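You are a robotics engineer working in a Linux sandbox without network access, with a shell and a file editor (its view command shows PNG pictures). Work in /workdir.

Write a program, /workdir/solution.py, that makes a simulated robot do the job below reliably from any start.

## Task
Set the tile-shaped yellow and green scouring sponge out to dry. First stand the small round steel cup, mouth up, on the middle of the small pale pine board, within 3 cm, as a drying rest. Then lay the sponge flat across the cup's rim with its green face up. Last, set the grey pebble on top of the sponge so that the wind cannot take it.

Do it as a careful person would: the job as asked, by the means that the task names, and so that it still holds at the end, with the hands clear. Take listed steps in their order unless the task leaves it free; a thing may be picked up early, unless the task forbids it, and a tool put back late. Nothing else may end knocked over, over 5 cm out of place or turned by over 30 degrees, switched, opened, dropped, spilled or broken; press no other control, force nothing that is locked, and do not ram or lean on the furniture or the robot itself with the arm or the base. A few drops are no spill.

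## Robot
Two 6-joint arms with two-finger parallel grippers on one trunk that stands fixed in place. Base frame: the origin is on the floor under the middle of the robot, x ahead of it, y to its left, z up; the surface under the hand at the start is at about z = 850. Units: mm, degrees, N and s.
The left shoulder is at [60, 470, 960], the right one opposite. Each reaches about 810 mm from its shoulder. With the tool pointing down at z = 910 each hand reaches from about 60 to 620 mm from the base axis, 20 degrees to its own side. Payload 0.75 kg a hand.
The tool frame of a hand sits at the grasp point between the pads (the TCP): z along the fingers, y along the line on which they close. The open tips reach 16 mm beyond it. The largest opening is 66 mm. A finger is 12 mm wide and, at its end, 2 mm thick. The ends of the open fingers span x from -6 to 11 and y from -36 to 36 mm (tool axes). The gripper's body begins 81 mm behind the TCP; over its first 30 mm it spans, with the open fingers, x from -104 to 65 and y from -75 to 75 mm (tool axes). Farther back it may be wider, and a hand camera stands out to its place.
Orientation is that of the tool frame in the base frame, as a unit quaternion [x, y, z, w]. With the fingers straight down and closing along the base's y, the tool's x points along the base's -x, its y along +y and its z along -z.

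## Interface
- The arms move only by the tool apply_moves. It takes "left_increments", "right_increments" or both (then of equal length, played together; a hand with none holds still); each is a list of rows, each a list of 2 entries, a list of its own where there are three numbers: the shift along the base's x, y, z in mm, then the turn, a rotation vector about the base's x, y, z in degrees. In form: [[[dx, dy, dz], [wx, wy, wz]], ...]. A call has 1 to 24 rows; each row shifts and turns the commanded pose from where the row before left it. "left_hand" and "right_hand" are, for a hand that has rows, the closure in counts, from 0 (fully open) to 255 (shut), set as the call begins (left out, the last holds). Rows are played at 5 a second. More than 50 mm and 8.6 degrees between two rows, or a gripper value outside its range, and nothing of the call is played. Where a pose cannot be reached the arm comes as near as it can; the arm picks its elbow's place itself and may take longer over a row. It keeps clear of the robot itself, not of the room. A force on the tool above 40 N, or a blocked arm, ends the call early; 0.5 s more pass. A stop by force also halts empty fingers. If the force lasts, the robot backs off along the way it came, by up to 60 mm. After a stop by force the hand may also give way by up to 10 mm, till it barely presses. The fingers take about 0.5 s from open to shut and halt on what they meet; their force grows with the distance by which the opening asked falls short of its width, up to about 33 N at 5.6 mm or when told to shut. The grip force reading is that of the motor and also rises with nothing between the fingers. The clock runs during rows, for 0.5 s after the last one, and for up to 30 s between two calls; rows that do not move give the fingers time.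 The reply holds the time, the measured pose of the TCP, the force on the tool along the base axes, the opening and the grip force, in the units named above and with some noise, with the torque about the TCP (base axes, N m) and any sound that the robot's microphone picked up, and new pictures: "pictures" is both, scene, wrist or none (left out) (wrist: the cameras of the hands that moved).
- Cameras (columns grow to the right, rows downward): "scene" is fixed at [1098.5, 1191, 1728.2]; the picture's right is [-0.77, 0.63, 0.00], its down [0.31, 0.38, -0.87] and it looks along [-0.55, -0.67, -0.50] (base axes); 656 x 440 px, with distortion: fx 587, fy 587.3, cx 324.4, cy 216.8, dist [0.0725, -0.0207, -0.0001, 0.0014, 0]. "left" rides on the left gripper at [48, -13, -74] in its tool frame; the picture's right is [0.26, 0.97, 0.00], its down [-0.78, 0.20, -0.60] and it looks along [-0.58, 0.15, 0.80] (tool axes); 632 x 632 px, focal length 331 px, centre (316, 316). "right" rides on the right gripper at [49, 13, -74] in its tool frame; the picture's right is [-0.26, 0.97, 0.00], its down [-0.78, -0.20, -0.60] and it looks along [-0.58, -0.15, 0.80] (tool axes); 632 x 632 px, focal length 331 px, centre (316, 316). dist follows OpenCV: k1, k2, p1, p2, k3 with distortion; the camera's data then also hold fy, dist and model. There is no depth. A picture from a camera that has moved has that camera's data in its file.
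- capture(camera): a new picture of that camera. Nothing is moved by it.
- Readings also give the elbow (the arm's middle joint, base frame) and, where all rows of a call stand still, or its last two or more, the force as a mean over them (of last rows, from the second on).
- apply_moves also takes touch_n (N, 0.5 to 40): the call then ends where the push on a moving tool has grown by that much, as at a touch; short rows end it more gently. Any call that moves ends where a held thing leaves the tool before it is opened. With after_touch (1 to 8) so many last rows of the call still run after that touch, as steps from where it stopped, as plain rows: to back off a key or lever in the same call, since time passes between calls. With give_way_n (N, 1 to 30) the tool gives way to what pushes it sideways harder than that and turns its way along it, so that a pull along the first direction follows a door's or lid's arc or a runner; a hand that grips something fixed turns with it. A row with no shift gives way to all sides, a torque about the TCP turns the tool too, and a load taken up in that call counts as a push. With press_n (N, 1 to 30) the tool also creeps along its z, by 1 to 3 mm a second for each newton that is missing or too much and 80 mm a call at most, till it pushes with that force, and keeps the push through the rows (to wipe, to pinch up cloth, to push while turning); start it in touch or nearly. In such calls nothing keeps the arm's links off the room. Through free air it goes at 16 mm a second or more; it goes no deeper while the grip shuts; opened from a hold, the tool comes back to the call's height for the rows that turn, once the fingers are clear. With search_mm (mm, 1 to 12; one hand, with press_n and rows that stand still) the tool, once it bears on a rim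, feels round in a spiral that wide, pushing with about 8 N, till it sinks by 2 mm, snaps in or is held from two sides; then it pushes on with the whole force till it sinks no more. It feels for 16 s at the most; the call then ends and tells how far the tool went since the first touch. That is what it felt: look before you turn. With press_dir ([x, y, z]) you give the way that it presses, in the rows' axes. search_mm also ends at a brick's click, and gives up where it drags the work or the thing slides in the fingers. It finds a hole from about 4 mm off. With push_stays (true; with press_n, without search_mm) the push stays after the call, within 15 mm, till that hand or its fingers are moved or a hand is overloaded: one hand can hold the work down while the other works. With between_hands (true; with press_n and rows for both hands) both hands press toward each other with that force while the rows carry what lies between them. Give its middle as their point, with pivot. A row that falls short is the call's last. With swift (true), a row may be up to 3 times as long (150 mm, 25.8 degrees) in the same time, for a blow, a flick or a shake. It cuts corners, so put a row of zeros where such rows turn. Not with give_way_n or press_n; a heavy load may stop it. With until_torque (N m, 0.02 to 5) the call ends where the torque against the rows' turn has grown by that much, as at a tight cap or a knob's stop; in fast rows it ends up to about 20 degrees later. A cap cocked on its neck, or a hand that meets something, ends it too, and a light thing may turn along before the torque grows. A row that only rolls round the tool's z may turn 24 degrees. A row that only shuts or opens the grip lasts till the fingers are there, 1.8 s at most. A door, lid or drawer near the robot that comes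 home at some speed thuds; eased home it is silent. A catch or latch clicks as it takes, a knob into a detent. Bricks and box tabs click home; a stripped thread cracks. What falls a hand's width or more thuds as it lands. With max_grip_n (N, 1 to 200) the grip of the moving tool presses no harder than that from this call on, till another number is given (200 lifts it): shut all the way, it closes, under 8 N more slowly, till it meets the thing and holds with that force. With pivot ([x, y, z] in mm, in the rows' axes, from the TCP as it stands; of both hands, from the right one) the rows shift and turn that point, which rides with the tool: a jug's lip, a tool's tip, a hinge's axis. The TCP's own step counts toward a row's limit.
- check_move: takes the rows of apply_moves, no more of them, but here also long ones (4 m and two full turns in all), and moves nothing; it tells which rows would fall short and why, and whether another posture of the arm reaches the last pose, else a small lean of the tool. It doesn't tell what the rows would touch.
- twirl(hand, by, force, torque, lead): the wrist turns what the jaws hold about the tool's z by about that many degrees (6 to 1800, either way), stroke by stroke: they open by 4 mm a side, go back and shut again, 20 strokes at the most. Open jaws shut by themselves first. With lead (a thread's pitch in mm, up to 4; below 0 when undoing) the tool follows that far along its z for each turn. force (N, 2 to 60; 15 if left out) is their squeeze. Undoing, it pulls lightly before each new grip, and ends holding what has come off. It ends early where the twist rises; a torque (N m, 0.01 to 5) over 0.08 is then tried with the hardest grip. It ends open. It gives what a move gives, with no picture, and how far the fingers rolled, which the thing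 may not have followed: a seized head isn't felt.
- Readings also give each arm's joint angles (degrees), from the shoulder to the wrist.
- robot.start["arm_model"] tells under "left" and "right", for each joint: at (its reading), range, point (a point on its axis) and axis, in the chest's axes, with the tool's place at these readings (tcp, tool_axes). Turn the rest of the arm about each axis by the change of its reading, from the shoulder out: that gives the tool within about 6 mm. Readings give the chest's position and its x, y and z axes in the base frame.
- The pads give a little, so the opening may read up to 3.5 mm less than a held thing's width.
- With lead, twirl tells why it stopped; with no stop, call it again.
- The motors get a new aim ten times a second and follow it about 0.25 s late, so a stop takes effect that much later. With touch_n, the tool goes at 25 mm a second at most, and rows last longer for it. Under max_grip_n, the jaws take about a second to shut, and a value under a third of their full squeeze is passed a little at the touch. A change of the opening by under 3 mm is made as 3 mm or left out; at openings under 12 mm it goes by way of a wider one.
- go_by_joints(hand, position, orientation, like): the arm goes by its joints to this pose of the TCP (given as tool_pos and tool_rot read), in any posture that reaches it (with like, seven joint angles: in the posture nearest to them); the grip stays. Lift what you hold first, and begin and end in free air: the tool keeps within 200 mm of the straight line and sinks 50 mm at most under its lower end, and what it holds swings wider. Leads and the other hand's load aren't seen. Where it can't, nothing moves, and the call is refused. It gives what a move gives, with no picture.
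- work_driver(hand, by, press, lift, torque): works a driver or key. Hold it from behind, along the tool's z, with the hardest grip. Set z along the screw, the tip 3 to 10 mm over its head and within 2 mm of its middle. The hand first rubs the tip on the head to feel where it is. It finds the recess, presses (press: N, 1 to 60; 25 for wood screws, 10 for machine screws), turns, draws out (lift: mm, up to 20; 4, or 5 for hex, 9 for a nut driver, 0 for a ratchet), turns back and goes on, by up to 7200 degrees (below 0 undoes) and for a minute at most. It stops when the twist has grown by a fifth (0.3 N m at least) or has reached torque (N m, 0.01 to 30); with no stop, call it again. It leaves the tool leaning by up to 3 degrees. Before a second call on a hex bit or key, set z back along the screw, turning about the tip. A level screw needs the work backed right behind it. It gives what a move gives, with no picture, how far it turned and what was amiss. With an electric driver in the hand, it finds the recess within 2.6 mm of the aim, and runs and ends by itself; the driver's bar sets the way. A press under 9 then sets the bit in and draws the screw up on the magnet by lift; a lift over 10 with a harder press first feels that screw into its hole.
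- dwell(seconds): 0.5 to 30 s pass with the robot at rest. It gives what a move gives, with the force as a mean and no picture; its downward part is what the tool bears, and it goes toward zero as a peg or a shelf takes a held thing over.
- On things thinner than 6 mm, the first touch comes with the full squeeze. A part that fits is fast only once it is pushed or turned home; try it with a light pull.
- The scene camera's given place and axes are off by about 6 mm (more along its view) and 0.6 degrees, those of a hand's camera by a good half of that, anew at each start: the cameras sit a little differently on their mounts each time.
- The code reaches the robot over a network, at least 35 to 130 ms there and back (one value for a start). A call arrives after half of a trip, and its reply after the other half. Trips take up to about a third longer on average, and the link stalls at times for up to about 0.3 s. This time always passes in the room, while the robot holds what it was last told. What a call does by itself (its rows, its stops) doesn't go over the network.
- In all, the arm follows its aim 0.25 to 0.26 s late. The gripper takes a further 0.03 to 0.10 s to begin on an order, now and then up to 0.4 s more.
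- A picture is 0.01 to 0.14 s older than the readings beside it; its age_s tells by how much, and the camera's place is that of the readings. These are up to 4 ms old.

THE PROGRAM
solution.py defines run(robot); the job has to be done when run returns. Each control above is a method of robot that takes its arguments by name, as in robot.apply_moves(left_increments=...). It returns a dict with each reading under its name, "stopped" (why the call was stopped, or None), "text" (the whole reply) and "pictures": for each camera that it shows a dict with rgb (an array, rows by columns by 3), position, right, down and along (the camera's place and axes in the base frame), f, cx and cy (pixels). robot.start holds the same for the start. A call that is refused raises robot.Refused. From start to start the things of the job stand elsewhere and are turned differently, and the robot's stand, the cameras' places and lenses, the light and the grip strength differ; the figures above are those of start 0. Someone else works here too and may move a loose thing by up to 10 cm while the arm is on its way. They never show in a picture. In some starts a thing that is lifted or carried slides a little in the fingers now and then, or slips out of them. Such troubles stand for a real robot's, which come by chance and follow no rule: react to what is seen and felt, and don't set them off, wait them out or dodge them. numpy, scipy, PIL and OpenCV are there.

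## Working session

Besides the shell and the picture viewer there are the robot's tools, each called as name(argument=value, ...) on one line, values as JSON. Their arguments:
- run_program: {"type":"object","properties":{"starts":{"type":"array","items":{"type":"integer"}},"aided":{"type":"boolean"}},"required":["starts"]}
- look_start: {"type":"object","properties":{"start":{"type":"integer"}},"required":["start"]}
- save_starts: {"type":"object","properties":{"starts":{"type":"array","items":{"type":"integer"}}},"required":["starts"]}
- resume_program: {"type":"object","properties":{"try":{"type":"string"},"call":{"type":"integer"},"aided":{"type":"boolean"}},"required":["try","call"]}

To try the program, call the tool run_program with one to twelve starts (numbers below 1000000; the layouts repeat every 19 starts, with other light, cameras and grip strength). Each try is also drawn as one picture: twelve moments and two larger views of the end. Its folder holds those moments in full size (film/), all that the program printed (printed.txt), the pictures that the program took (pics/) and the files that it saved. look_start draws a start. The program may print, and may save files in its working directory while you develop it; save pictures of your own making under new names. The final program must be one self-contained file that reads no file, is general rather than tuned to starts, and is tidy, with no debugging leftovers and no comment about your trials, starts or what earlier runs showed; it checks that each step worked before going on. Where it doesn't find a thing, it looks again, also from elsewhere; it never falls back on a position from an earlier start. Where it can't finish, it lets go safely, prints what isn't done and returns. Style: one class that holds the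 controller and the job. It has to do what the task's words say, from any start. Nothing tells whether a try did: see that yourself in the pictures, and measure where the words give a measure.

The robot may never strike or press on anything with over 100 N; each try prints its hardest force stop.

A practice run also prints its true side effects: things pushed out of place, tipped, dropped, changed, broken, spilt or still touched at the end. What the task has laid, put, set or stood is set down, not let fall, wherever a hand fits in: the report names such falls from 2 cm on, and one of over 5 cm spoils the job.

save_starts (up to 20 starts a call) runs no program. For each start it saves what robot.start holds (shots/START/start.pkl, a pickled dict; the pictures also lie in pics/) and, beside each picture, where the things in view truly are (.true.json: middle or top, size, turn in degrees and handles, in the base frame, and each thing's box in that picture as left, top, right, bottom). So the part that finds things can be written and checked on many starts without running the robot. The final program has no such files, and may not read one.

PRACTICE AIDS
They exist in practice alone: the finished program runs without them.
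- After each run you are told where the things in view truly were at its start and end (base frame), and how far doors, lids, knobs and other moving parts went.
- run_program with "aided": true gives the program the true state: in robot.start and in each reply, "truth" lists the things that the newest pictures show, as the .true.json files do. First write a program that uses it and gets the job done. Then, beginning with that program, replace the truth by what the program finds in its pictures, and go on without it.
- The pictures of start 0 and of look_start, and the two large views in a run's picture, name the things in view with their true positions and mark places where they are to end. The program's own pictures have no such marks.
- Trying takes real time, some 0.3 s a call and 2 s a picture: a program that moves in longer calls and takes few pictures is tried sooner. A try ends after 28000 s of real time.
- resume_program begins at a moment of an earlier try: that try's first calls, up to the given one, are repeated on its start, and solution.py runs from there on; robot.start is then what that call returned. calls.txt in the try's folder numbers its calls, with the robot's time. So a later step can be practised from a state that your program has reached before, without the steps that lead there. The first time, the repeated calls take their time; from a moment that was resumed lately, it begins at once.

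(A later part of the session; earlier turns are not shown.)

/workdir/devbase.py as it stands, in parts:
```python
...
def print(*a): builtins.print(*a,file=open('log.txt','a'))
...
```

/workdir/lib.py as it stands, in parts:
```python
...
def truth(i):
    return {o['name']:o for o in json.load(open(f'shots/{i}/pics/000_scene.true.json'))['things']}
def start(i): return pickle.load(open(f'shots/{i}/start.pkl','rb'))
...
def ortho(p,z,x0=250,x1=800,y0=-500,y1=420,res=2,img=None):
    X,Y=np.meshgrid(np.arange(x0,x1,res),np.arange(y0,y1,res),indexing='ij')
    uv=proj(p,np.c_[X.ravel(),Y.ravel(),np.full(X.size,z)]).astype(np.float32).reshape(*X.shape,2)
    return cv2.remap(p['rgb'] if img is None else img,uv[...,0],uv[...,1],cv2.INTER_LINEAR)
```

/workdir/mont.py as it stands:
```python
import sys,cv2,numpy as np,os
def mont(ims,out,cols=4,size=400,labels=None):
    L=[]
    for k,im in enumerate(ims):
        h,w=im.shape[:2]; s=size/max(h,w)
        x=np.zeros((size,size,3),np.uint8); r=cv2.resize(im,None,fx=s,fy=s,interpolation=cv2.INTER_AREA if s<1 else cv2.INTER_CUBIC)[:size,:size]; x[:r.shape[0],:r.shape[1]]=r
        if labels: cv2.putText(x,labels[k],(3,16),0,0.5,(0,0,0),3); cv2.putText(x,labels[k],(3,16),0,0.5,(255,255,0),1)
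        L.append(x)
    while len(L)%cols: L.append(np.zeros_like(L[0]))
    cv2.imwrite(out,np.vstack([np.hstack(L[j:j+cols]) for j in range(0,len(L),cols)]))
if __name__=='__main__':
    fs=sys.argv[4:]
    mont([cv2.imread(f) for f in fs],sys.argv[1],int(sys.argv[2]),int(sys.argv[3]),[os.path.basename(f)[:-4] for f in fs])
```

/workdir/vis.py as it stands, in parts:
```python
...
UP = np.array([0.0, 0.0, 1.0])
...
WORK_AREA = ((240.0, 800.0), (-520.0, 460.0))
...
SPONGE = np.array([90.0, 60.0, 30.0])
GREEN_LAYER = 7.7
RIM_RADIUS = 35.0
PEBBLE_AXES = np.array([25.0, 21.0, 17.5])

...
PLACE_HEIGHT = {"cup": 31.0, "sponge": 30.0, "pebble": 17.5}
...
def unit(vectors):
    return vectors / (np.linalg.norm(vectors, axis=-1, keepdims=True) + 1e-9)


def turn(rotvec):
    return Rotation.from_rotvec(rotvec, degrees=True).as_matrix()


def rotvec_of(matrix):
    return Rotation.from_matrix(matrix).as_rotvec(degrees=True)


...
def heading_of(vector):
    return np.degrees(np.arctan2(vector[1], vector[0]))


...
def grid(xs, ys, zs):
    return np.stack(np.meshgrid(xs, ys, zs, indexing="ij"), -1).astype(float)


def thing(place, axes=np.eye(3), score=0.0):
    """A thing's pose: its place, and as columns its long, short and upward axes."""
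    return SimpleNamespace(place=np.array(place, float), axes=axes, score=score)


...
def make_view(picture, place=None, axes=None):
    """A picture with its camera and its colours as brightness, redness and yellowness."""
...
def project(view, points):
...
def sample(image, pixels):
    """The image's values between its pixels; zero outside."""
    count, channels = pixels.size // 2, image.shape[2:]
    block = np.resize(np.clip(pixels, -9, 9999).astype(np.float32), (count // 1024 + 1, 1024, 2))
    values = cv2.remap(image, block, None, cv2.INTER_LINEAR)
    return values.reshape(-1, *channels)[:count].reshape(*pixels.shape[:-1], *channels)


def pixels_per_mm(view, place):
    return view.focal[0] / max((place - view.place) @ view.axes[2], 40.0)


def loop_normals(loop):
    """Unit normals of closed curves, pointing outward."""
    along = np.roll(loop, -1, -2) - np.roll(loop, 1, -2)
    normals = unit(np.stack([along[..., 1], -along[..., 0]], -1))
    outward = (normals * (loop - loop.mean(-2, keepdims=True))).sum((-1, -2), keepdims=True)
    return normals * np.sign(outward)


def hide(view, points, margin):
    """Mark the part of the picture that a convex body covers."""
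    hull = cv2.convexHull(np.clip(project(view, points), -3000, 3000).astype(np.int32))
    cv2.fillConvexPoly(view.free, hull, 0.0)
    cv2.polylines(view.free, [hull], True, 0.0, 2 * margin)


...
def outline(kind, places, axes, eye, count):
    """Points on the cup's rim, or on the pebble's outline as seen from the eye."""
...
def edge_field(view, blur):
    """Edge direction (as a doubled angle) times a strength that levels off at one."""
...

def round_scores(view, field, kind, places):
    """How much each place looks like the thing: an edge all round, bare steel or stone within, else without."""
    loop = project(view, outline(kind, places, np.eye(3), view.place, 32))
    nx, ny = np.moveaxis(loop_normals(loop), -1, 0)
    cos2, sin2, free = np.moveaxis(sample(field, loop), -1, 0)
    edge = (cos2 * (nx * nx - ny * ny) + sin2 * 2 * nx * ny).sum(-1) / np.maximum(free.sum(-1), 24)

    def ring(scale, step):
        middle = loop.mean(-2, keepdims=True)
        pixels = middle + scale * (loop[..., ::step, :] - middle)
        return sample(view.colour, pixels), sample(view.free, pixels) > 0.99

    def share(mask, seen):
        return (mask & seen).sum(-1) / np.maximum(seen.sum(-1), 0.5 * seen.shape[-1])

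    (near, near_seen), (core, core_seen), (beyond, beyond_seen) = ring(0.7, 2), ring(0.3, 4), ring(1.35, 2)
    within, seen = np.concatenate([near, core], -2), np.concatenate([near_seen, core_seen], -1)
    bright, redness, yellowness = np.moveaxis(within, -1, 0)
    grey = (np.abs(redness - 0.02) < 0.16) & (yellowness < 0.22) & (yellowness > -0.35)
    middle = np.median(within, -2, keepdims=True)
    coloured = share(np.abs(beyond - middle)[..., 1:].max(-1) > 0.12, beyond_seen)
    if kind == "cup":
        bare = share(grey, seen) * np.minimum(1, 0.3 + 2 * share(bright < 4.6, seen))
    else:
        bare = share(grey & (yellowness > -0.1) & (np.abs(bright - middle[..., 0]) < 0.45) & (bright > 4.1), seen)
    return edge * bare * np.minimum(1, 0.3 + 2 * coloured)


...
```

View /workdir/pics/a.png

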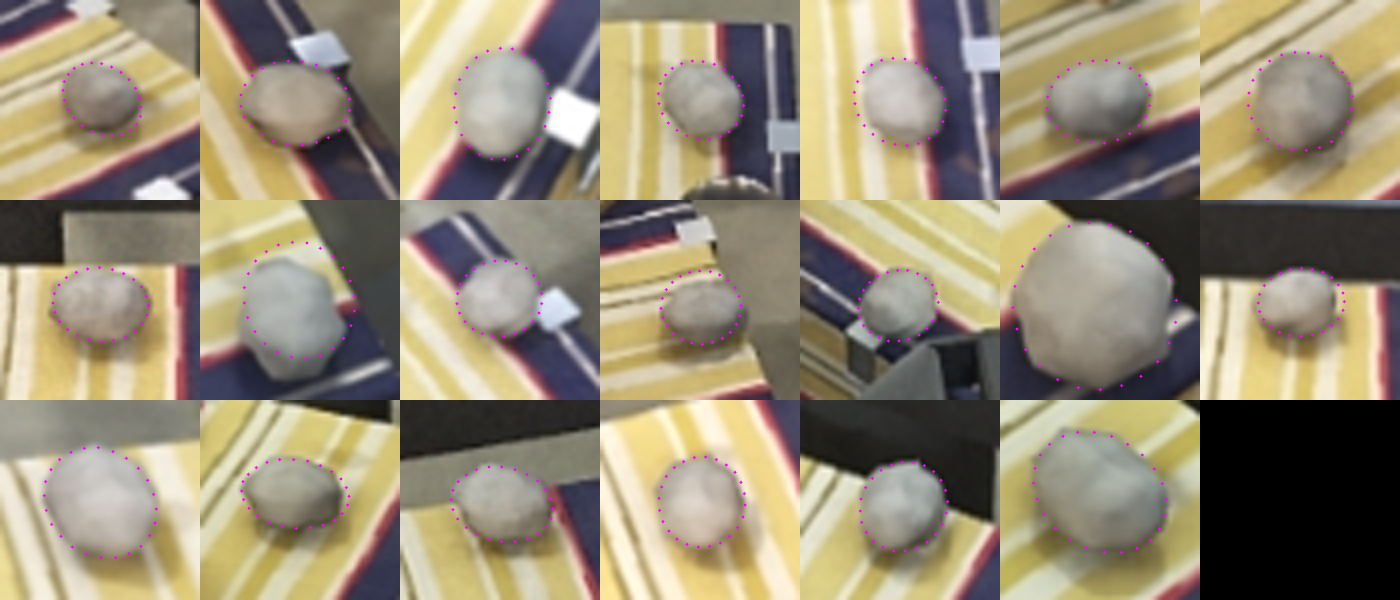

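```bash
cd /workdir; python3 - <<'E'
s=open('vis.py').read()
s=s.replace("PEBBLE_AXES = np.array([25.0, 21.0, 17.5])","PEBBLE_AXES = np.array([28.5, 23.5, 17.5])")
a=s.index("def round_scores")
s=s[:a]+'''def round_scores(view, field, kind, places, axes):
    """How much each place looks like the thing: an edge all round, bare steel or stone within, colour without."""
    loop = project(view, outline(kind, places, axes, view.place, 32))
    nx, ny = np.moveaxis(loop_normals(loop), -1, 0)
    cos2, sin2, free = np.moveaxis(sample(field, loop), -1, 0)
    edge = (cos2 * (nx * nx - ny * ny) + sin2 * 2 * nx * ny).sum(-1) / np.maximum(free.sum(-1), 22)

    def rings(*scales):
        middle = loop.mean(-2, keepdims=True)
        pixels = np.concatenate([middle + scale * (loop[..., ::2, :] - middle) for scale in scales], -2)
        return sample(view.colour, pixels), sample(view.free, pixels) > 0.99

    def share(mask, seen):
        return (mask & seen).sum(-1) / np.maximum(seen.sum(-1), 0.5 * seen.shape[-1])

    (within, seen), (without, seen_without) = rings(0.4, 0.75), rings(1.3)
    bright, redness, yellowness = np.moveaxis(within, -1, 0)
    typical = np.median(within, -2, keepdims=True)
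    coloured = share(np.abs(without - typical)[..., 1:].max(-1) > 0.12, seen_without)
    grey = (np.abs(redness - 0.02) < 0.16) & (yellowness < 0.2)
    if kind == "cup":
        bare = share(grey & (yellowness > -0.35), seen) * np.minimum(1, 0.3 + 2 * share(bright < 4.6, seen))
    else:
        even = (np.abs(within - typical) < [0.55, 0.07, 0.08]).all(-1)
        bare = share(grey & even & (yellowness > -0.08), seen) ** 2 * np.clip((typical[..., 0, 0] - 4.1) / 0.6, 0, 1)
    return edge * bare * np.minimum(1, 0.3 + 2 * coloured)


def round_candidates(view, kind, places):
    """Separate matches for the cup or the pebble on a grid of places, the best first."""
    field = edge_field(view, max(0.6, 2.0 * pixels_per_mm(view, places.reshape(-1, 3).mean(0))))
    turns = [turn(UP * yaw) for yaw in (range(0, 180, 20) if kind == "pebble" else [0])]
    scores = np.array([round_scores(view, field, kind, row, turns[0]) for row in places])
    peaks = np.argwhere((scores == maximum_filter(scores, 11)) & (scores > 0.08))
    steps = np.arange(-6, 6.1, 1.5)
    found = []
    for peak in sorted(map(tuple, peaks), key=lambda peak: -scores[peak])[:12]:
        near = places[peak] + grid(steps, steps, [0]).reshape(-1, 3)
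        close = np.array([round_scores(view, field, kind, near, axes) for axes in turns])
        which_turn, which_place = np.unravel_index(close.argmax(), close.shape)
        found.append(thing(near[which_place], turns[which_turn], close.max()))
    return sorted(found, key=lambda each: -each.score)


def edge_points(view, loop, reach, blur, weights, inner=None):
    """The clearest colour edge across each point of a closed curve, and whether there is one.

    With an inner colour, edges count less once the way from within has left that colour.
    """
    normals = loop_normals(loop)
    step = max(0.25, blur / 3)
    offsets = np.arange(-reach - 3 * blur, reach + 3 * blur, step)
    pixels = loop[:, None] + normals[:, None] * offsets[:, None]
    colours = sample(view.colour, pixels) * weights
    change = gaussian_filter1d(colours, blur / step, axis=1, order=1, mode="nearest")
    strength = np.linalg.norm(change, axis=2) * blur / step
    clear = minimum_filter1d(sample(view.free, pixels), int(4 * blur / step) | 1, axis=1) > 0.99
    strength *= clear * np.exp(-0.5 * (offsets / reach) ** 2) * (np.abs(offsets) <= reach)
    if inner is not None:
        strayed = np.maximum.accumulate(np.linalg.norm(colours - inner * weights, axis=2), axis=1)
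        strength /= 1 + (np.roll(strayed, int((2 * blur + 1) / step), axis=1) / 0.2) ** 4
    best, each = strength.argmax(1), np.arange(len(loop))
    return pixels[each, best], normals, (strength[each, best] > 0.012) & clear[:, len(offsets) // 2]


def fit_round(view, kind, guess, height_doubt, lean_doubt):
    """Fit the cup's rim or the pebble's outline from a near guess; the score is the share that fits."""
    scale = pixels_per_mm(view, guess.place)
    is_cup = kind == "cup"
    weights = np.float32([0.6 if is_cup else 0.3, 1.5, 1.5])
    doubts = np.array([30, 30, height_doubt, *([lean_doubt, lean_doubt, 1] if is_cup else [1, 1, 60])])

    def loop_at(change):
        return project(view, outline(kind, guess.place + change[:3], turn(change[3:]) @ guess.axes, view.place, 72))

    def misfit(change):
        return ((loop_at(change) - points) * normals).sum(1)[good] / max(scale, 0.6)

    change = np.zeros(6)
    for reach in (6, 5, 4, 3, 2.5) if is_cup else (7, 6, 5, 5):
        loop = loop_at(change)
        inner = None if is_cup else np.median(sample(view.colour, (loop + loop.mean(0)) / 2), 0)
        points, normals, good = edge_points(view, loop, max(1.5, reach * scale), max(0.6, 0.6 * scale), weights, inner)
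        change = least_squares(lambda change: np.r_[misfit(change), 2 * change / doubts], change,
                               loss="cauchy", f_scale=reach / 3).x
    score = (np.abs(misfit(change)) < (1.3 if is_cup else 2.5)).sum() / len(good)
    return thing(guess.place + change[:3], turn(change[3:]) @ guess.axes, score)


# ---------------------------------------------------------------- the sponge

def sponge_corners(place, axes, depth):
    """The corners of the sponge's upper part, down to that depth."""
    return place + np.array(list(product([-0.5, 0.5], [-0.5, 0.5], [0, -1]))) * [*SPONGE[:2], depth] @ axes.T


def hull_distance(corners, pixels):
    """How far each pixel lies outside the hull of the corners."""
    hull = corners[cv2.convexHull(corners.astype(np.float32), returnPoints=False)[:, 0]]
    return ((pixels[:, None] - hull) * side_normals(hull)).sum(2).max(1)


def side_normals(hull):
    sides = np.roll(hull, -1, 0) - hull
    return unit(np.c_[sides[:, 1], -sides[:, 0]])


def on_plane(view, pixel, height):
    """The point at that height that a pixel shows, or None above the horizon."""
    ideal = cv2.undistortPoints(((pixel - view.centre) / view.focal).reshape(1, 1, 2), np.eye(3), np.array(view.dist))
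    ray = np.r_[ideal.ravel(), 1] @ view.axes
    return view.place + ray * (height - view.place[2]) / ray[2] if ray[2] < -0.05 else None


def sponge_candidates(view, height, height_doubt, lean_doubt):
    """Poses of the sponge's green layer that explain the picture's green patches, the best first."""
    _, redness, yellowness = view.colour.transpose(2, 0, 1)
    green = ((redness < -0.2) & (yellowness > 0.02) & (view.free > 0)).astype(np.uint8)
    green = cv2.morphologyEx(green, cv2.MORPH_OPEN, np.ones((3, 3)))
    found = []
    for patch in cv2.findContours(green, cv2.RETR_EXTERNAL, cv2.CHAIN_APPROX_NONE)[0]:
        loop = patch[:, 0].astype(float)
        place = on_plane(view, loop.mean(0), height - 2)
        if place is None or not in_work_area(place):
            continue
        size = cv2.contourArea(cv2.convexHull(project(view, sponge_corners(place, np.eye(3), GREEN_LAYER)).astype(np.float32)))
        if 0.25 < cv2.contourArea(patch) / size < 2.5:
            found.append(fit_sponge(view, loop, np.r_[place[:2], height], height_doubt, lean_doubt))
    return sorted(found, key=lambda each: -each.score)


def fit_sponge(view, loop, place, height_doubt, lean_doubt):
    """Fit the green layer's silhouette to a patch's border; the score is the share that fits."""
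    scale = pixels_per_mm(view, place)
    loop = gaussian_filter1d(loop, min(2.0, scale), axis=0, mode="wrap")[::max(1, len(loop) // 120)]
    points, _, good = edge_points(view, loop, 2.5, 0.7, np.float32([0.5, 1.5, 0.5]))
    points = points[good]
    if len(points) < 20:
        return thing(place)
    doubts = np.array([60, 60, height_doubt, lean_doubt, lean_doubt, 200])

    def misfit(change, axes):
        corners = sponge_corners(place + change[:3], turn(change[3:]) @ axes, GREEN_LAYER)
        return hull_distance(project(view, corners), points) / scale

    def solve(change, axes, tolerance):
        return least_squares(lambda change: np.r_[misfit(change, axes), min(tolerance, 1) * change / doubts], change,
                             loss="cauchy", f_scale=tolerance, max_nfev=25)

    tries = [(solve(np.zeros(6), axes, 3), axes) for axes in (turn(UP * yaw) for yaw in range(0, 180, 45))]
    best, axes = min(tries, key=lambda each: each[0].cost)
    change = solve(solve(best.x, axes, 1).x, axes, 0.4).x
    score = (np.abs(misfit(change, axes)) < 1 + 0.7 / scale).sum() / len(good)
    return thing(place + change[:3], turn(change[3:]) @ axes, score)


def in_work_area(place):
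    return all(low < value < high for value, (low, high) in zip(place, WORK_AREA))


# ---------------------------------------------------------------- the fingers in a hand's picture

def finger_points(opening, side):
    """Corners of a finger in the tool frame: three at the tip, then those farther back."""
    corners = np.array([[7.9, 0, 16], [-1.7, 0, 16], [7.9, 3, 16], [-25.5, 6.5, -50], [15.3, 17.8, -20],
                        [21, 28, -45], [-25, 50, -55], [22, 0, -58]])
    return (corners + [0, opening / 2 - 0.14, 0]) * [1, side, 1]


def mount_shift(view, opening):
    """How far a hand's camera truly sits from its given place, from the edges of the open fingers.

    The view is in the tool frame.
    """
    points, tangents = [], []
    for side, (first, last, count) in product((-1, 1), ((0, 1, 6), (1, 3, 16), (4, 2, 12))):
        a, b = finger_points(opening, side)[[first, last]]
        points += list(a + (b - a) * np.linspace(0.12, 0.9, count)[:, None])
        tangents += [unit(b - a) * side] * count
    points, bright = np.array(points), np.ascontiguousarray(view.colour[..., 0])
    along = unit(project(view, points + tangents) - project(view, points))
    outward = np.c_[-along[:, 1], along[:, 0]]
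    shift = np.zeros(3)
    for step, reach, limit in ((1.0, 3.0, 0.4), (0.2, 1.0, 0.8)):
        span = np.arange(-12, 13) * step
        shifts = shift + grid(span, span, span).reshape(-1, 3)
        pixels = project(view, points - shifts[:, None])
        linear = np.exp(bright - 4.5) if step < 1 else bright
        contrast = sample(linear, pixels + reach * outward) - sample(linear, pixels - reach * outward)
        scores = (np.clip(contrast, -0.3, limit) if step == 1 else np.sign(contrast) * np.abs(contrast) ** limit).mean(1)
        shift = shifts[scores.argmax()]
    return shift
'''
open('vis.py','w').write(s)
E
cat > t5.py <<'E'
from lib import *
from vis import *
import glob,time,sys
np.set_printoptions(suppress=True,linewidth=200,precision=1)
def toolview(r,h):
    p=r['pictures'][h]; R=Rot.from_quat(r[h+'_tool_rot']).as_matrix()
    return make_view(p,R.T@(p['position']-np.array(r[h+'_tool_pos'])),np.array([p['right'],p['down'],p['along']])@R)
def hview(r,h,shift,lean=np.eye(3)):
    v=toolview(r,h); v.place=v.place+shift
    for s in(-1,1): hide(v,finger_points(r[h+'_grip_width'],s),4)
    R=lean@Rot.from_quat(r[h+'_tool_rot']).as_matrix(); v.place=r[h+'_tool_pos']+R@v.place; v.axes=v.axes@R.T
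    return v
def draw(r,h,v,k,c):
    im=(r['pictures'][h]['rgb'][...,::-1]*(.6+.4*v.free[...,None])).astype(np.uint8).copy()
    P=sponge_corners(c.place,c.axes,GREEN_LAYER) if k=='sponge' else outline(k,c.place,c.axes,v.place,24)
    for q in project(v,P): cv2.circle(im,tuple(q.round().astype(int)),3,(255,0,255),-1)
    return im
if __name__=='__main__':
  ims=[];lb=[]
  for d in sorted(glob.glob('runs/004_*')):
    L=pickle.load(open(d+'/log.pkl','rb')); T={o['name']:o for o in L[0][1]['truth']}
    sh={h:mount_shift(toolview(L[0][1],h),66) for h in('left','right')}
    sh2={h:np.array([mount_shift(toolview(r,h),66) for t,r in L[1:] if h in r['pictures']][::4]) for h in sh}
    print(d,sh,{h:(np.median(x,0),x.std(0)) for h,x in sh2.items()})
    for t,r in L[1:]:
        for o in r.get('truth') or []: T[o['name']]=o
        n=t.split('|')[0]; k={'pastry ring':'cup','cloth weight':'pebble'}.get(n)
        if not k or 'left' not in r['pictures']: continue
        v=hview(r,'left',sh['left']); c0=np.r_[T[n]['centre'][:2],850+PLACE_HEIGHT[k]]; t0=time.time()
        sp=np.arange(-120,121,3.); C=round_candidates(v,k,grid(sp,sp,[-15,0,15])+c0)
        f=fit_round(v,k,C[0],15,5)
        print(' ',t[-7:],k,[round(float(c.score),2) for c in C[:3]],f.place-c0,round(f.score,2),rotvec_of(f.axes)[:2] if k=='cup' else round((heading_of(f.axes[:,0])-T[n]['yaw']+90)%180-90),round(time.time()-t0,1))
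        ims.append(draw(r,'left',v,k,f)[:420]); lb.append(d[-2:]+t[-7:])
  M=[cv2.resize(i,(316,210),interpolation=cv2.INTER_AREA) for i in ims]
  cv2.imwrite('pics/a.png',np.vstack([np.hstack(M[j:j+5]) for j in range(0,30,5)]));cv2.imwrite('pics/b.png',np.vstack([np.hstack(M[j:j+5]) for j in range(30,60,5)]))
E
python3 t5.py
```

```text
runs/004_start12 {'left': array([-0.8,  2.2, -4.2]), 'right': array([ 0.2, -1.4, -1. ])} {'left': (array([-1.2,  1.6, -4.1]), array([1.9, 0.8, 4.7])), 'right': (array([ 0.5, -1.2, -1.1]), array([0.2, 0.1, 0.3]))}
  g|0|130 cup [0.87, 0.43, 0.29] [ -1.8  -0.2 -10.2] 0.99 [-6.5 -1.5] 0.4
  ng|0|55 cup [0.85, 0.3, 0.29] [ 6.5  9.7 -1.5] 0.96 [-6.7  3.4] 0.4
  |30|110 cup [0.74, 0.45, 0.45] [-1.4  5.1 -5.2] 0.88 [-1.7  1.6] 0.4
  g|30|55 cup [0.63, 0.37, 0.33] [ 0.1  8.8 -4.6] 0.78 [-0.4  3.6] 0.4
  g|45|55 cup [0.52, 0.49, 0.47] [ 18.3  14.6 -11. ] 0.81 [-3.8 -0.4] 0.4
  t|0|130 pebble [0.79, 0.17, 0.11] [-10.1   1.1  -2.7] 0.99 0 0.5
  ht|0|50 pebble [0.75, 0.26, 0.21] [-4.2  1.  -0.8] 1.0 3 0.5
  |30|110 pebble [0.64, 0.26, 0.22] [-8.4  8.1 -8.6] 0.96 0 0.6
  t|30|50 pebble [0.68, 0.35, 0.23] [-3.8  8.5 -6.9] 0.94 -3 0.6
  t|45|50 pebble [0.68, 0.22, 0.21] [-3.3 11.3 -6.7] 0.92 4 0.6
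runs/004_start16 {'left': array([ 0.4, -0.6,  0.2]), 'right': array([-6.4,  0.2,  4.4])} {'left': (array([ 0.8, -0.9,  1. ]), array([0.8, 0.7, 3.7])), 'right': (array([-6.4, -0.2,  4.8]), array([1.2, 1.2, 2.3]))}
  g|0|130 cup [0.77, 0.29, 0.27] [-2.7 -4.1 -1.4] 0.9 [-3.1 -0.9] 0.4
  ng|0|55 cup [0.73, 0.28, 0.26] [-3.6  0.1 -1.8] 0.79 [-3.1  0.8] 0.4
  |30|110 cup [0.7, 0.3, 0.28] [ 1.7 -0.2 -6.1] 0.94 [-0.8 -0.2] 0.4
  g|30|55 cup [0.79, 0.55, 0.35] [-2.5  3.8 -1.2] 0.85 [-4.4  1.2] 0.4
  g|45|55 cup [0.64, 0.59, 0.35] [-3.3  9.9 -0. ] 0.82 [-3.7  1.6] 0.3
  t|0|130 pebble [0.76, 0.25, 0.25] [ -6.7 -19.4  -1.2] 0.83 27 0.5
  ht|0|50 pebble [0.65, 0.33, 0.32] [-3.4 -6.8  3.7] 0.97 10 0.7
  |30|110 pebble [0.58, 0.32, 0.31] [ -4.  -23.7   1.7] 0.75 57 0.6
  t|30|50 pebble [0.59, 0.45, 0.29] [ -0.7 -15.6   4.3] 0.75 49 0.6
  t|45|50 pebble [0.43, 0.42, 0.41] [ -7.9 -44.7  -3.9] 0.75 -66 0.6
runs/004_start2 {'left': array([1.4, 0. , 3.2]), 'right': array([ 1.2, -1.8, -3. ])} {'left': (array([ 1.3, -0.7,  3.1]), array([2.7, 1.5, 6. ])), 'right': (array([ 1. , -1.7, -3.2]), array([0.1, 0.2, 0.3]))}
  g|0|130 cup [0.71, 0.31, 0.3] [-1.3 -0.   2.8] 0.82 [0.1 1.7] 0.4
  ng|0|55 cup [0.81, 0.27, 0.24] [ 2.6 -1.7 -2.6] 0.74 [ 0.8 -1.8] 0.3
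  |30|110 cup [0.7, 0.32, 0.25] [ 0.3 -6.1  2.4] 0.9 [ 3.1 -1.6] 0.4
  g|30|55 cup [0.73, 0.45, 0.31] [ 1.2 -7.7  0.7] 0.68 [ 0.9 -1.2] 0.4
  g|45|55 cup [0.56, 0.55, 0.48] [ -5.4 -10.7   1.7] 0.69 [ 1.3 -2.4] 0.4
  t|0|130 pebble [0.73, 0.42, 0.38] [ 3.3 -2.9  8.1] 0.9 0 0.5
  ht|0|50 pebble [0.73, 0.34, 0.25] [ 1.5 -1.3  1.6] 0.96 3 0.6
  |30|110 pebble [0.56, 0.55, 0.43] [ 4.6 -7.6  7.2] 1.0 -5 0.6
  t|30|50 pebble [0.54, 0.32, 0.27] [ 2.6 -7.4  3. ] 0.96 -4 0.5
  t|45|50 pebble [0.63, 0.49, 0.39] [ 46.3   8.2 -11.5] 0.71 85 0.6
runs/004_start4 {'left': array([ 3.4,  1.6, -5.2]), 'right': array([-3.4, -1.6,  5.2])} {'left': (array([ 2.7,  1.4, -5.2]), array([1.8, 0.8, 4.6])), 'right': (array([-3.9, -1.8,  5.6]), array([0.3, 0.2, 0.3]))}
  g|0|130 cup [0.77, 0.36, 0.35] [ 1.  -1.  -9.5] 0.9 [-5.5 -1.9] 0.4
  ng|0|55 cup [0.74, 0.32, 0.31] [ 0.4  1.2 -0.1] 0.67 [1.1 1.7] 0.4
  |30|110 cup [0.72, 0.34, 0.33] [ 4.3  1.5 -6.4] 0.93 [ 1.5 -0.2] 0.4
  g|30|55 cup [0.76, 0.36, 0.33] [ 0.6  3.2 -1.9] 0.75 [0.5 0.3] 0.4
  g|45|55 cup [0.6, 0.47, 0.38] [ 1.6  6.3 -1.8] 0.72 [ 2.6 -1.3] 0.4
  t|0|130 pebble [0.71, 0.28, 0.26] [-5.2 -2.6  6.2] 0.86 21 0.5
  ht|0|50 pebble [0.66, 0.43, 0.35] [-1.3  0.   2.6] 0.9 14 0.5
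  |30|110 pebble [0.65, 0.36, 0.34] [ 1.1  7.4 -2.3] 0.88 -5 0.4
  t|30|50 pebble [0.74, 0.37, 0.29] [ 7.8 11.  -8.8] 0.97 -17 0.4
  t|45|50 pebble [0.55, 0.51, 0.36] [11.6 12.9 -5.8] 0.85 -26 0.4
runs/004_start7 {'left': array([ 3.2,  1.2, -1.8]), 'right': array([ 0.8, -1.2,  2.6])} {'left': (array([ 2.8,  1. , -1.8]), array([1.6, 0.9, 2.8])), 'right': (array([ 0.8, -1.5,  3. ]), array([1.3, 1.2, 3.3]))}
  g|0|130 cup [0.78, 0.29, 0.26] [-5.7 -5.  -9. ] 0.94 [-5.5 -1.2] 0.3
  ng|0|55 cup [0.84, 0.36, 0.34] [-2.7  1.5  3.2] 0.88 [-1.7  3.8] 0.3
  |30|110 cup [0.83, 0.34, 0.29] [-3.2 10.4 -9.6] 0.81 [-3.3  4.6] 0.4
  g|30|55 cup [0.75, 0.35, 0.35] [ 1.2 12.1 -8.3] 0.78 [-1.7  2.4] 0.3
  g|45|55 cup [0.61, 0.46, 0.45] [ 33.5  24.4 -17.3] 0.71 [-0.1 -2.9] 0.3
  t|0|130 pebble [0.62, 0.33, 0.23] [-9.3 -2.2  7.3] 0.88 2 0.5
  ht|0|50 pebble [0.61, 0.28, 0.21] [-5.5  3.2  1.2] 0.97 5 0.5
  |30|110 pebble [0.53, 0.4, 0.34] [ -1.5 -16.8   8.2] 0.65 30 0.5
  t|30|50 pebble [0.47, 0.46, 0.42] [ 3.2 -2.2  9.7] 0.67 10 0.6
  t|45|50 pebble [0.45, 0.37, 0.35] [  7.5 -24.5   4.3] 0.53 -55 0.5
runs/004_start9 {'left': array([ 0.4, -0.8, -3.8]), 'right': array([-1. , -0.2,  2.8])} {'left': (array([-0.4, -0.8, -3.5]), array([1.2, 1.3, 3.4])), 'right': (array([-1.2,  0. ,  2.7]), array([0.2, 0.1, 0.2]))}
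  g|0|130 cup [0.8, 0.34, 0.3] [ 7.1  9.9 -4.5] 0.88 [ 6.6 -5.6] 0.3
  ng|0|55 cup [0.68, 0.37, 0.32] [ 3.3  2.8 -1.6] 0.89 [ 5.8 -4.3] 0.3
  |30|110 cup [0.68, 0.53, 0.36] [ 2.3 -0.5 -1.3] 0.96 [ 5.1 -3.9] 0.3
  g|30|55 cup [0.7, 0.53, 0.24] [ 0.  -4.4 -1.3] 0.81 [ 4.7 -3.2] 0.3
  g|45|55 cup [0.58, 0.43, 0.38] [ -5.4 -11.9  -0.7] 0.72 [ 3.8 -1.9] 0.3
  t|0|130 pebble [0.57, 0.32, 0.23] [ 6.4 17.2 -2.7] 0.86 3 0.5
  ht|0|50 pebble [0.57, 0.27, 0.21] [ 5.   7.2 -1.6] 0.92 5 0.6
  |30|110 pebble [0.43, 0.34, 0.3] [ -6.9  14.6 -11.9] 0.86 0 0.5
  t|30|50 pebble [0.54, 0.39, 0.2] [-6.9  5.9 -8.7] 0.85 -2 0.5
  t|45|50 pebble [0.38, 0.25, 0.23] [-14.2   1.9 -11.3] 0.89 -4 0.6
```

View /workdir/pics/a.png

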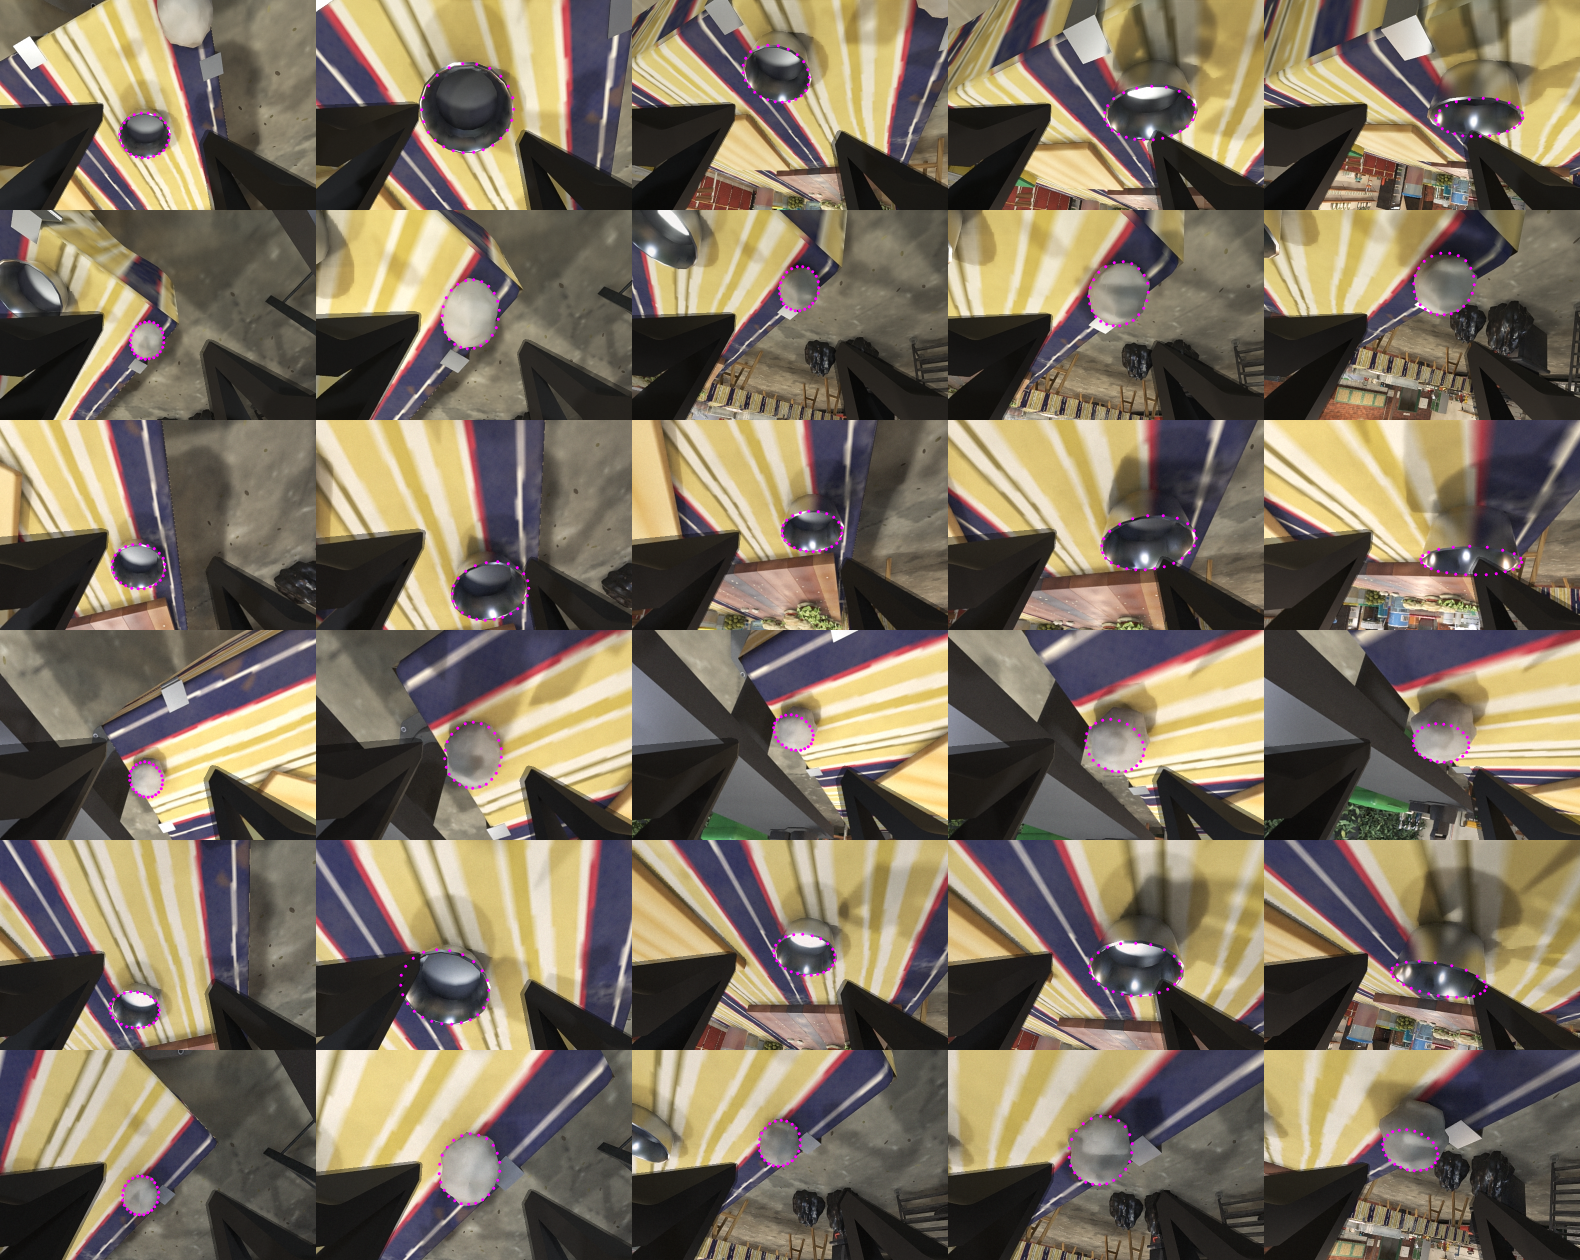

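```bash
cd /workdir; sed -i 's|axis=1) / 0.2) \*\* 4|axis=1) / 0.3) ** 4|' vis.py; cat > t6.py <<'E'
from t5 import *
def tp(T):
    k=np.array(T['scouring sponge']['corners']); e=k[1]-k[0]
    if np.linalg.norm(e)<70: e=k[2]-k[1]
    return k.mean(0)+UP,heading_of(e)
for i in range(20):
    s=start(i); c0,y=tp(truth(i)); C=sponge_candidates(make_view(s['pictures']['scene']),880,1,.5)
    print(i,[(c.place-c0,round(c.score,2),round((heading_of(c.axes[:,0])-y+90)%180-90)) for c in C])
for d in sorted(glob.glob('runs/004_*'))[:4]:
    L=pickle.load(open(d+'/log.pkl','rb')); T={o['name']:o for o in L[0][1]['truth']}
    sh=mount_shift(toolview(L[0][1],'right'),66); print(d)
    for t,r in L[1:]:
        for o in r.get('truth') or []: T[o['name']]=o
        if t[:2]!='sc': continue
        c0,y=tp(T); t0=time.time(); C=sponge_candidates(hview(r,'right',sh),880,15,6)
        print(' ',t[-7:],*[(c.place-c0,round(float(c.score),2),round((heading_of(c.axes[:,0])-y+90)%180-90),c.axes[:2,2]*57.3) for c in C],round(time.time()-t0,1))
E
python3 t6.py | sed 's/array//g;s/np.float64//g'
```

```text
0 [(([ 7.9, 20.9, -0.4]), (0.85), 0)]
1 [(([ -4. ,   2.9, -24.4]), (1.0), 0)]
2 [(([-36.3, -45.7, -46.7]), (1.0), 0)]
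3 [(([-34.2, -12.7, -33. ]), (0.99), 0)]
4 [(([-2.3, -8.3, -0.5]), (1.0), 0)]
5 [(([ 5.6, 33.2, -0.4]), (0.9), -6)]
6 [(([-1.7, -0.7, -0.7]), (0.97), -1)]
7 [(([-39.2, -38.1, -40.2]), (1.0), 0)]
8 [(([-15.3, -45.8, -33.6]), (0.98), 1)]
9 [(([-11.3,  12. , -20.3]), (1.0), 0)]
10 [(([ -3.8, -33. , -19.6]), (1.0), 0)]
11 [(([ 10.4, -40.4,  -0.3]), (1.0), -3)]
12 [(([ 12.4, -12.2, -17.3]), (1.0), 0)]
13 [(([ 5.6, -7.8, -0.2]), (0.96), 0), (([-164.7,  -88.3,    0.2]), (0.55), -25)]
14 [(([-20.7,  -3.5, -17.2]), (1.0), 1)]
15 [(([-28.3, -19.7, -20.4]), (0.97), -1), (([-218.4,   97.3,    0.3]), (0.86), -62)]
16 [(([-11.8, -12.3, -16.3]), (1.0), 1)]
17 [(([-10.3,  -2.2, -29.3]), (1.0), -1)]
18 [(([-10. , -21.5, -12.3]), (1.0), 0)]
19 [(([-17.4, -19. , -27.9]), (1.0), 1)]
runs/004_start12
  e|0|130 (([-2.6, -1.6, -6.8]), 1.0, -3, ([ 2.1, -0.6])) 0.1
  ge|0|55 (([-0.1, -1.3, -2.5]), 1.0, -4, ([ 1.7, -0.4])) 0.1
  e|20|55 (([-0.5, -4.6, -3.9]), 1.0, -4, ([ 1.3, -1.9])) 0.1
  |30|110 (([-1.9, -4.8, -7.9]), 1.0, -4, ([ 1.4, -2.2])) 0.1
  e|30|55 (([-0.5, -5.7, -5.1]), 1.0, -4, ([ 1.3, -2. ])) 0.1
  e|45|55 (([-29.4, -15.2,   2.1]), 0.82, 83, ([-3.3,  1.5])) 0.1
  e|30|70 (([-1.1, -5. , -5.9]), 1.0, -4, ([ 1.3, -2.2])) 0.1
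  e|30|70 (([ 2.8, -3.4, -4. ]), 0.91, -4, ([ 1.6, -2.8])) 0.1
  e|30|70 (([3.2, 0.9, 1.7]), 1.0, -3, ([ 2.4, -2.1])) 0.1
  ge|0|70 (([ 0.3,  1.5, -1.5]), 0.9, -3, ([ 2. , -0.5])) 0.1
  ge|0|70 (([-0.3, -1.4, -2.3]), 1.0, -4, ([ 1.8, -0.5])) 0.1
runs/004_start16
  e|0|130 (([ 6.7,  3.5, -3.8]), 1.0, -3, ([-2. , -0.1])) 0.1
  ge|0|55 (([ 1.8,  2.8, -1.6]), 1.0, -3, ([-1.6, -0.1])) 0.1
  e|20|55 (([ 1.7,  1. , -1.3]), 1.0, -3, ([-0.1,  0.4])) 0.1
  |30|110 (([ 3.5,  0.9, -3.3]), 1.0, -3, ([0.3, 0.5])) 0.1
  e|30|55 (([ 1.6,  0.4, -2.2]), 1.0, -3, ([0.4, 0.6])) 0.1
  e|45|55 (([ 0.5, -0.5, -3. ]), 1.0, -3, ([1.4, 1. ])) 0.1
  e|30|70 (([0.2, 6.1, 0.3]), 1.0, -2, ([-0.6, -2.2])) 0.1
  e|30|70 (([1.2, 1.9, 2.3]), 0.91, -2, ([ 0.2, -1.9])) 0.1
  e|30|70 (([ 2. , -0.9, -0.8]), 1.0, -3, ([ 0.9, -0.5])) 0.1
  ge|0|70 (([ 2.8,  2. , -2. ]), 1.0, -3, ([-1. , -0.4])) 0.1
  ge|0|70 (([ 2.1,  1.6, -1.4]), 0.86, -3, ([-0.1, -0.1])) 0.1
runs/004_start2
  e|0|130 (([-9.8,  4. , -0.4]), 1.0, -3, ([ 5.6, -2. ])) 0.1
  ge|0|55 (([-4.7, -4.8, -0.7]), 1.0, -4, ([ 5.6, -0.5])) (([398. , 559.8,  -0.7]), 0.51, -31, ([3.2, 8.3])) 0.2
  e|20|55 (([-0. ,  2.3,  2.7]), 1.0, -3, ([ 5.2, -2.9])) (([537.4, 758.8, -27.7]), 0.89, -27, ([-4.6, -5.9])) 0.2
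  |30|110 (([-0.1, 12.4, 10.5]), 1.0, -2, ([ 3.8, -4.4])) 0.1
  e|30|55 (([3. , 6. , 7.1]), 1.0, -2, ([ 4.3, -3.9])) 0.1
  e|45|55 (([10.6,  7.1, 14.5]), 1.0, -2, ([ 2.9, -4.9])) 0.1
  e|30|70 (([ -1. , -26.1,  -9.4]), 1.0, -6, ([4.3, 1.1])) 0.1
  e|30|70 (([ -3. , -11. , -12.2]), 1.0, -4, ([ 6. , -1.1])) 0.1
  e|30|70 (([1.1, 6.8, 4.1]), 1.0, -2, ([ 4.5, -4. ])) 0.1
  ge|0|70 (([-6.2, -4.2, -1.5]), 1.0, -4, ([ 5.5, -0.7])) 0.1
  ge|0|70 (([-6.9, -7.7, -2.9]), 0.94, -4, ([ 6.3, -0.5])) 0.1
runs/004_start4
  e|0|130 (([ 1.4, -0.2, -0.3]), 1.0, 4, ([ 1.7, -0.9])) 0.1
  ge|0|55 (([-0. , -1.3, -0.4]), 1.0, 4, ([ 1.5, -0.1])) 0.1
  e|20|55 (([ 0.1, -3.3, -0.6]), 1.0, 3, ([2.6, 0.9])) 0.1
  |30|110 (([-1.1, -3.9, -0.7]), 1.0, 3, ([3. , 0.9])) 0.1
  e|30|55 (([-0.2, -4.2, -0.4]), 1.0, 3, ([2.7, 1.4])) 0.1
  e|45|55 (([-0.2, -5.7,  0.3]), 1.0, 2, ([3.2, 2. ])) 0.1
  e|30|70 (([ 0.5, -5.9, -2.8]), 1.0, 2, ([1.8, 2.5])) 0.1
  e|30|70 (([-0.5, -1.2, -4.5]), 0.96, 3, ([0.9, 2.3])) 0.1
  e|30|70 (([-1.3,  1.7, -0.7]), 1.0, 4, ([0.2, 0.7])) 0.1
  ge|0|70 (([-2.4, -0.4,  0.1]), 0.89, 3, ([2.2, 1.3])) 0.1
  ge|0|70 (([-0.7, -0.9, -1. ]), 0.93, 4, ([ 1.8, -0. ])) 0.1
```

```bash
cd /workdir; python3 -c "
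from lib import *
L=[]
for i in (0,5,10,13,15,11):
    im=ortho(start(i)['pictures']['scene'],912,x0=-100,x1=400,y0=-700,y1=700,res=2)[...,::-1].copy()
    for x in (100,200,300): cv2.line(im,(0,(x+100)//2),(700,(x+100)//2),(0,255,255),1)
    L.append(im)
cv2.imwrite('pics/a.png',np.vstack([np.hstack(L[j:j+2]) for j in (0,2,4)]))
"
```

```text
(no output)
```

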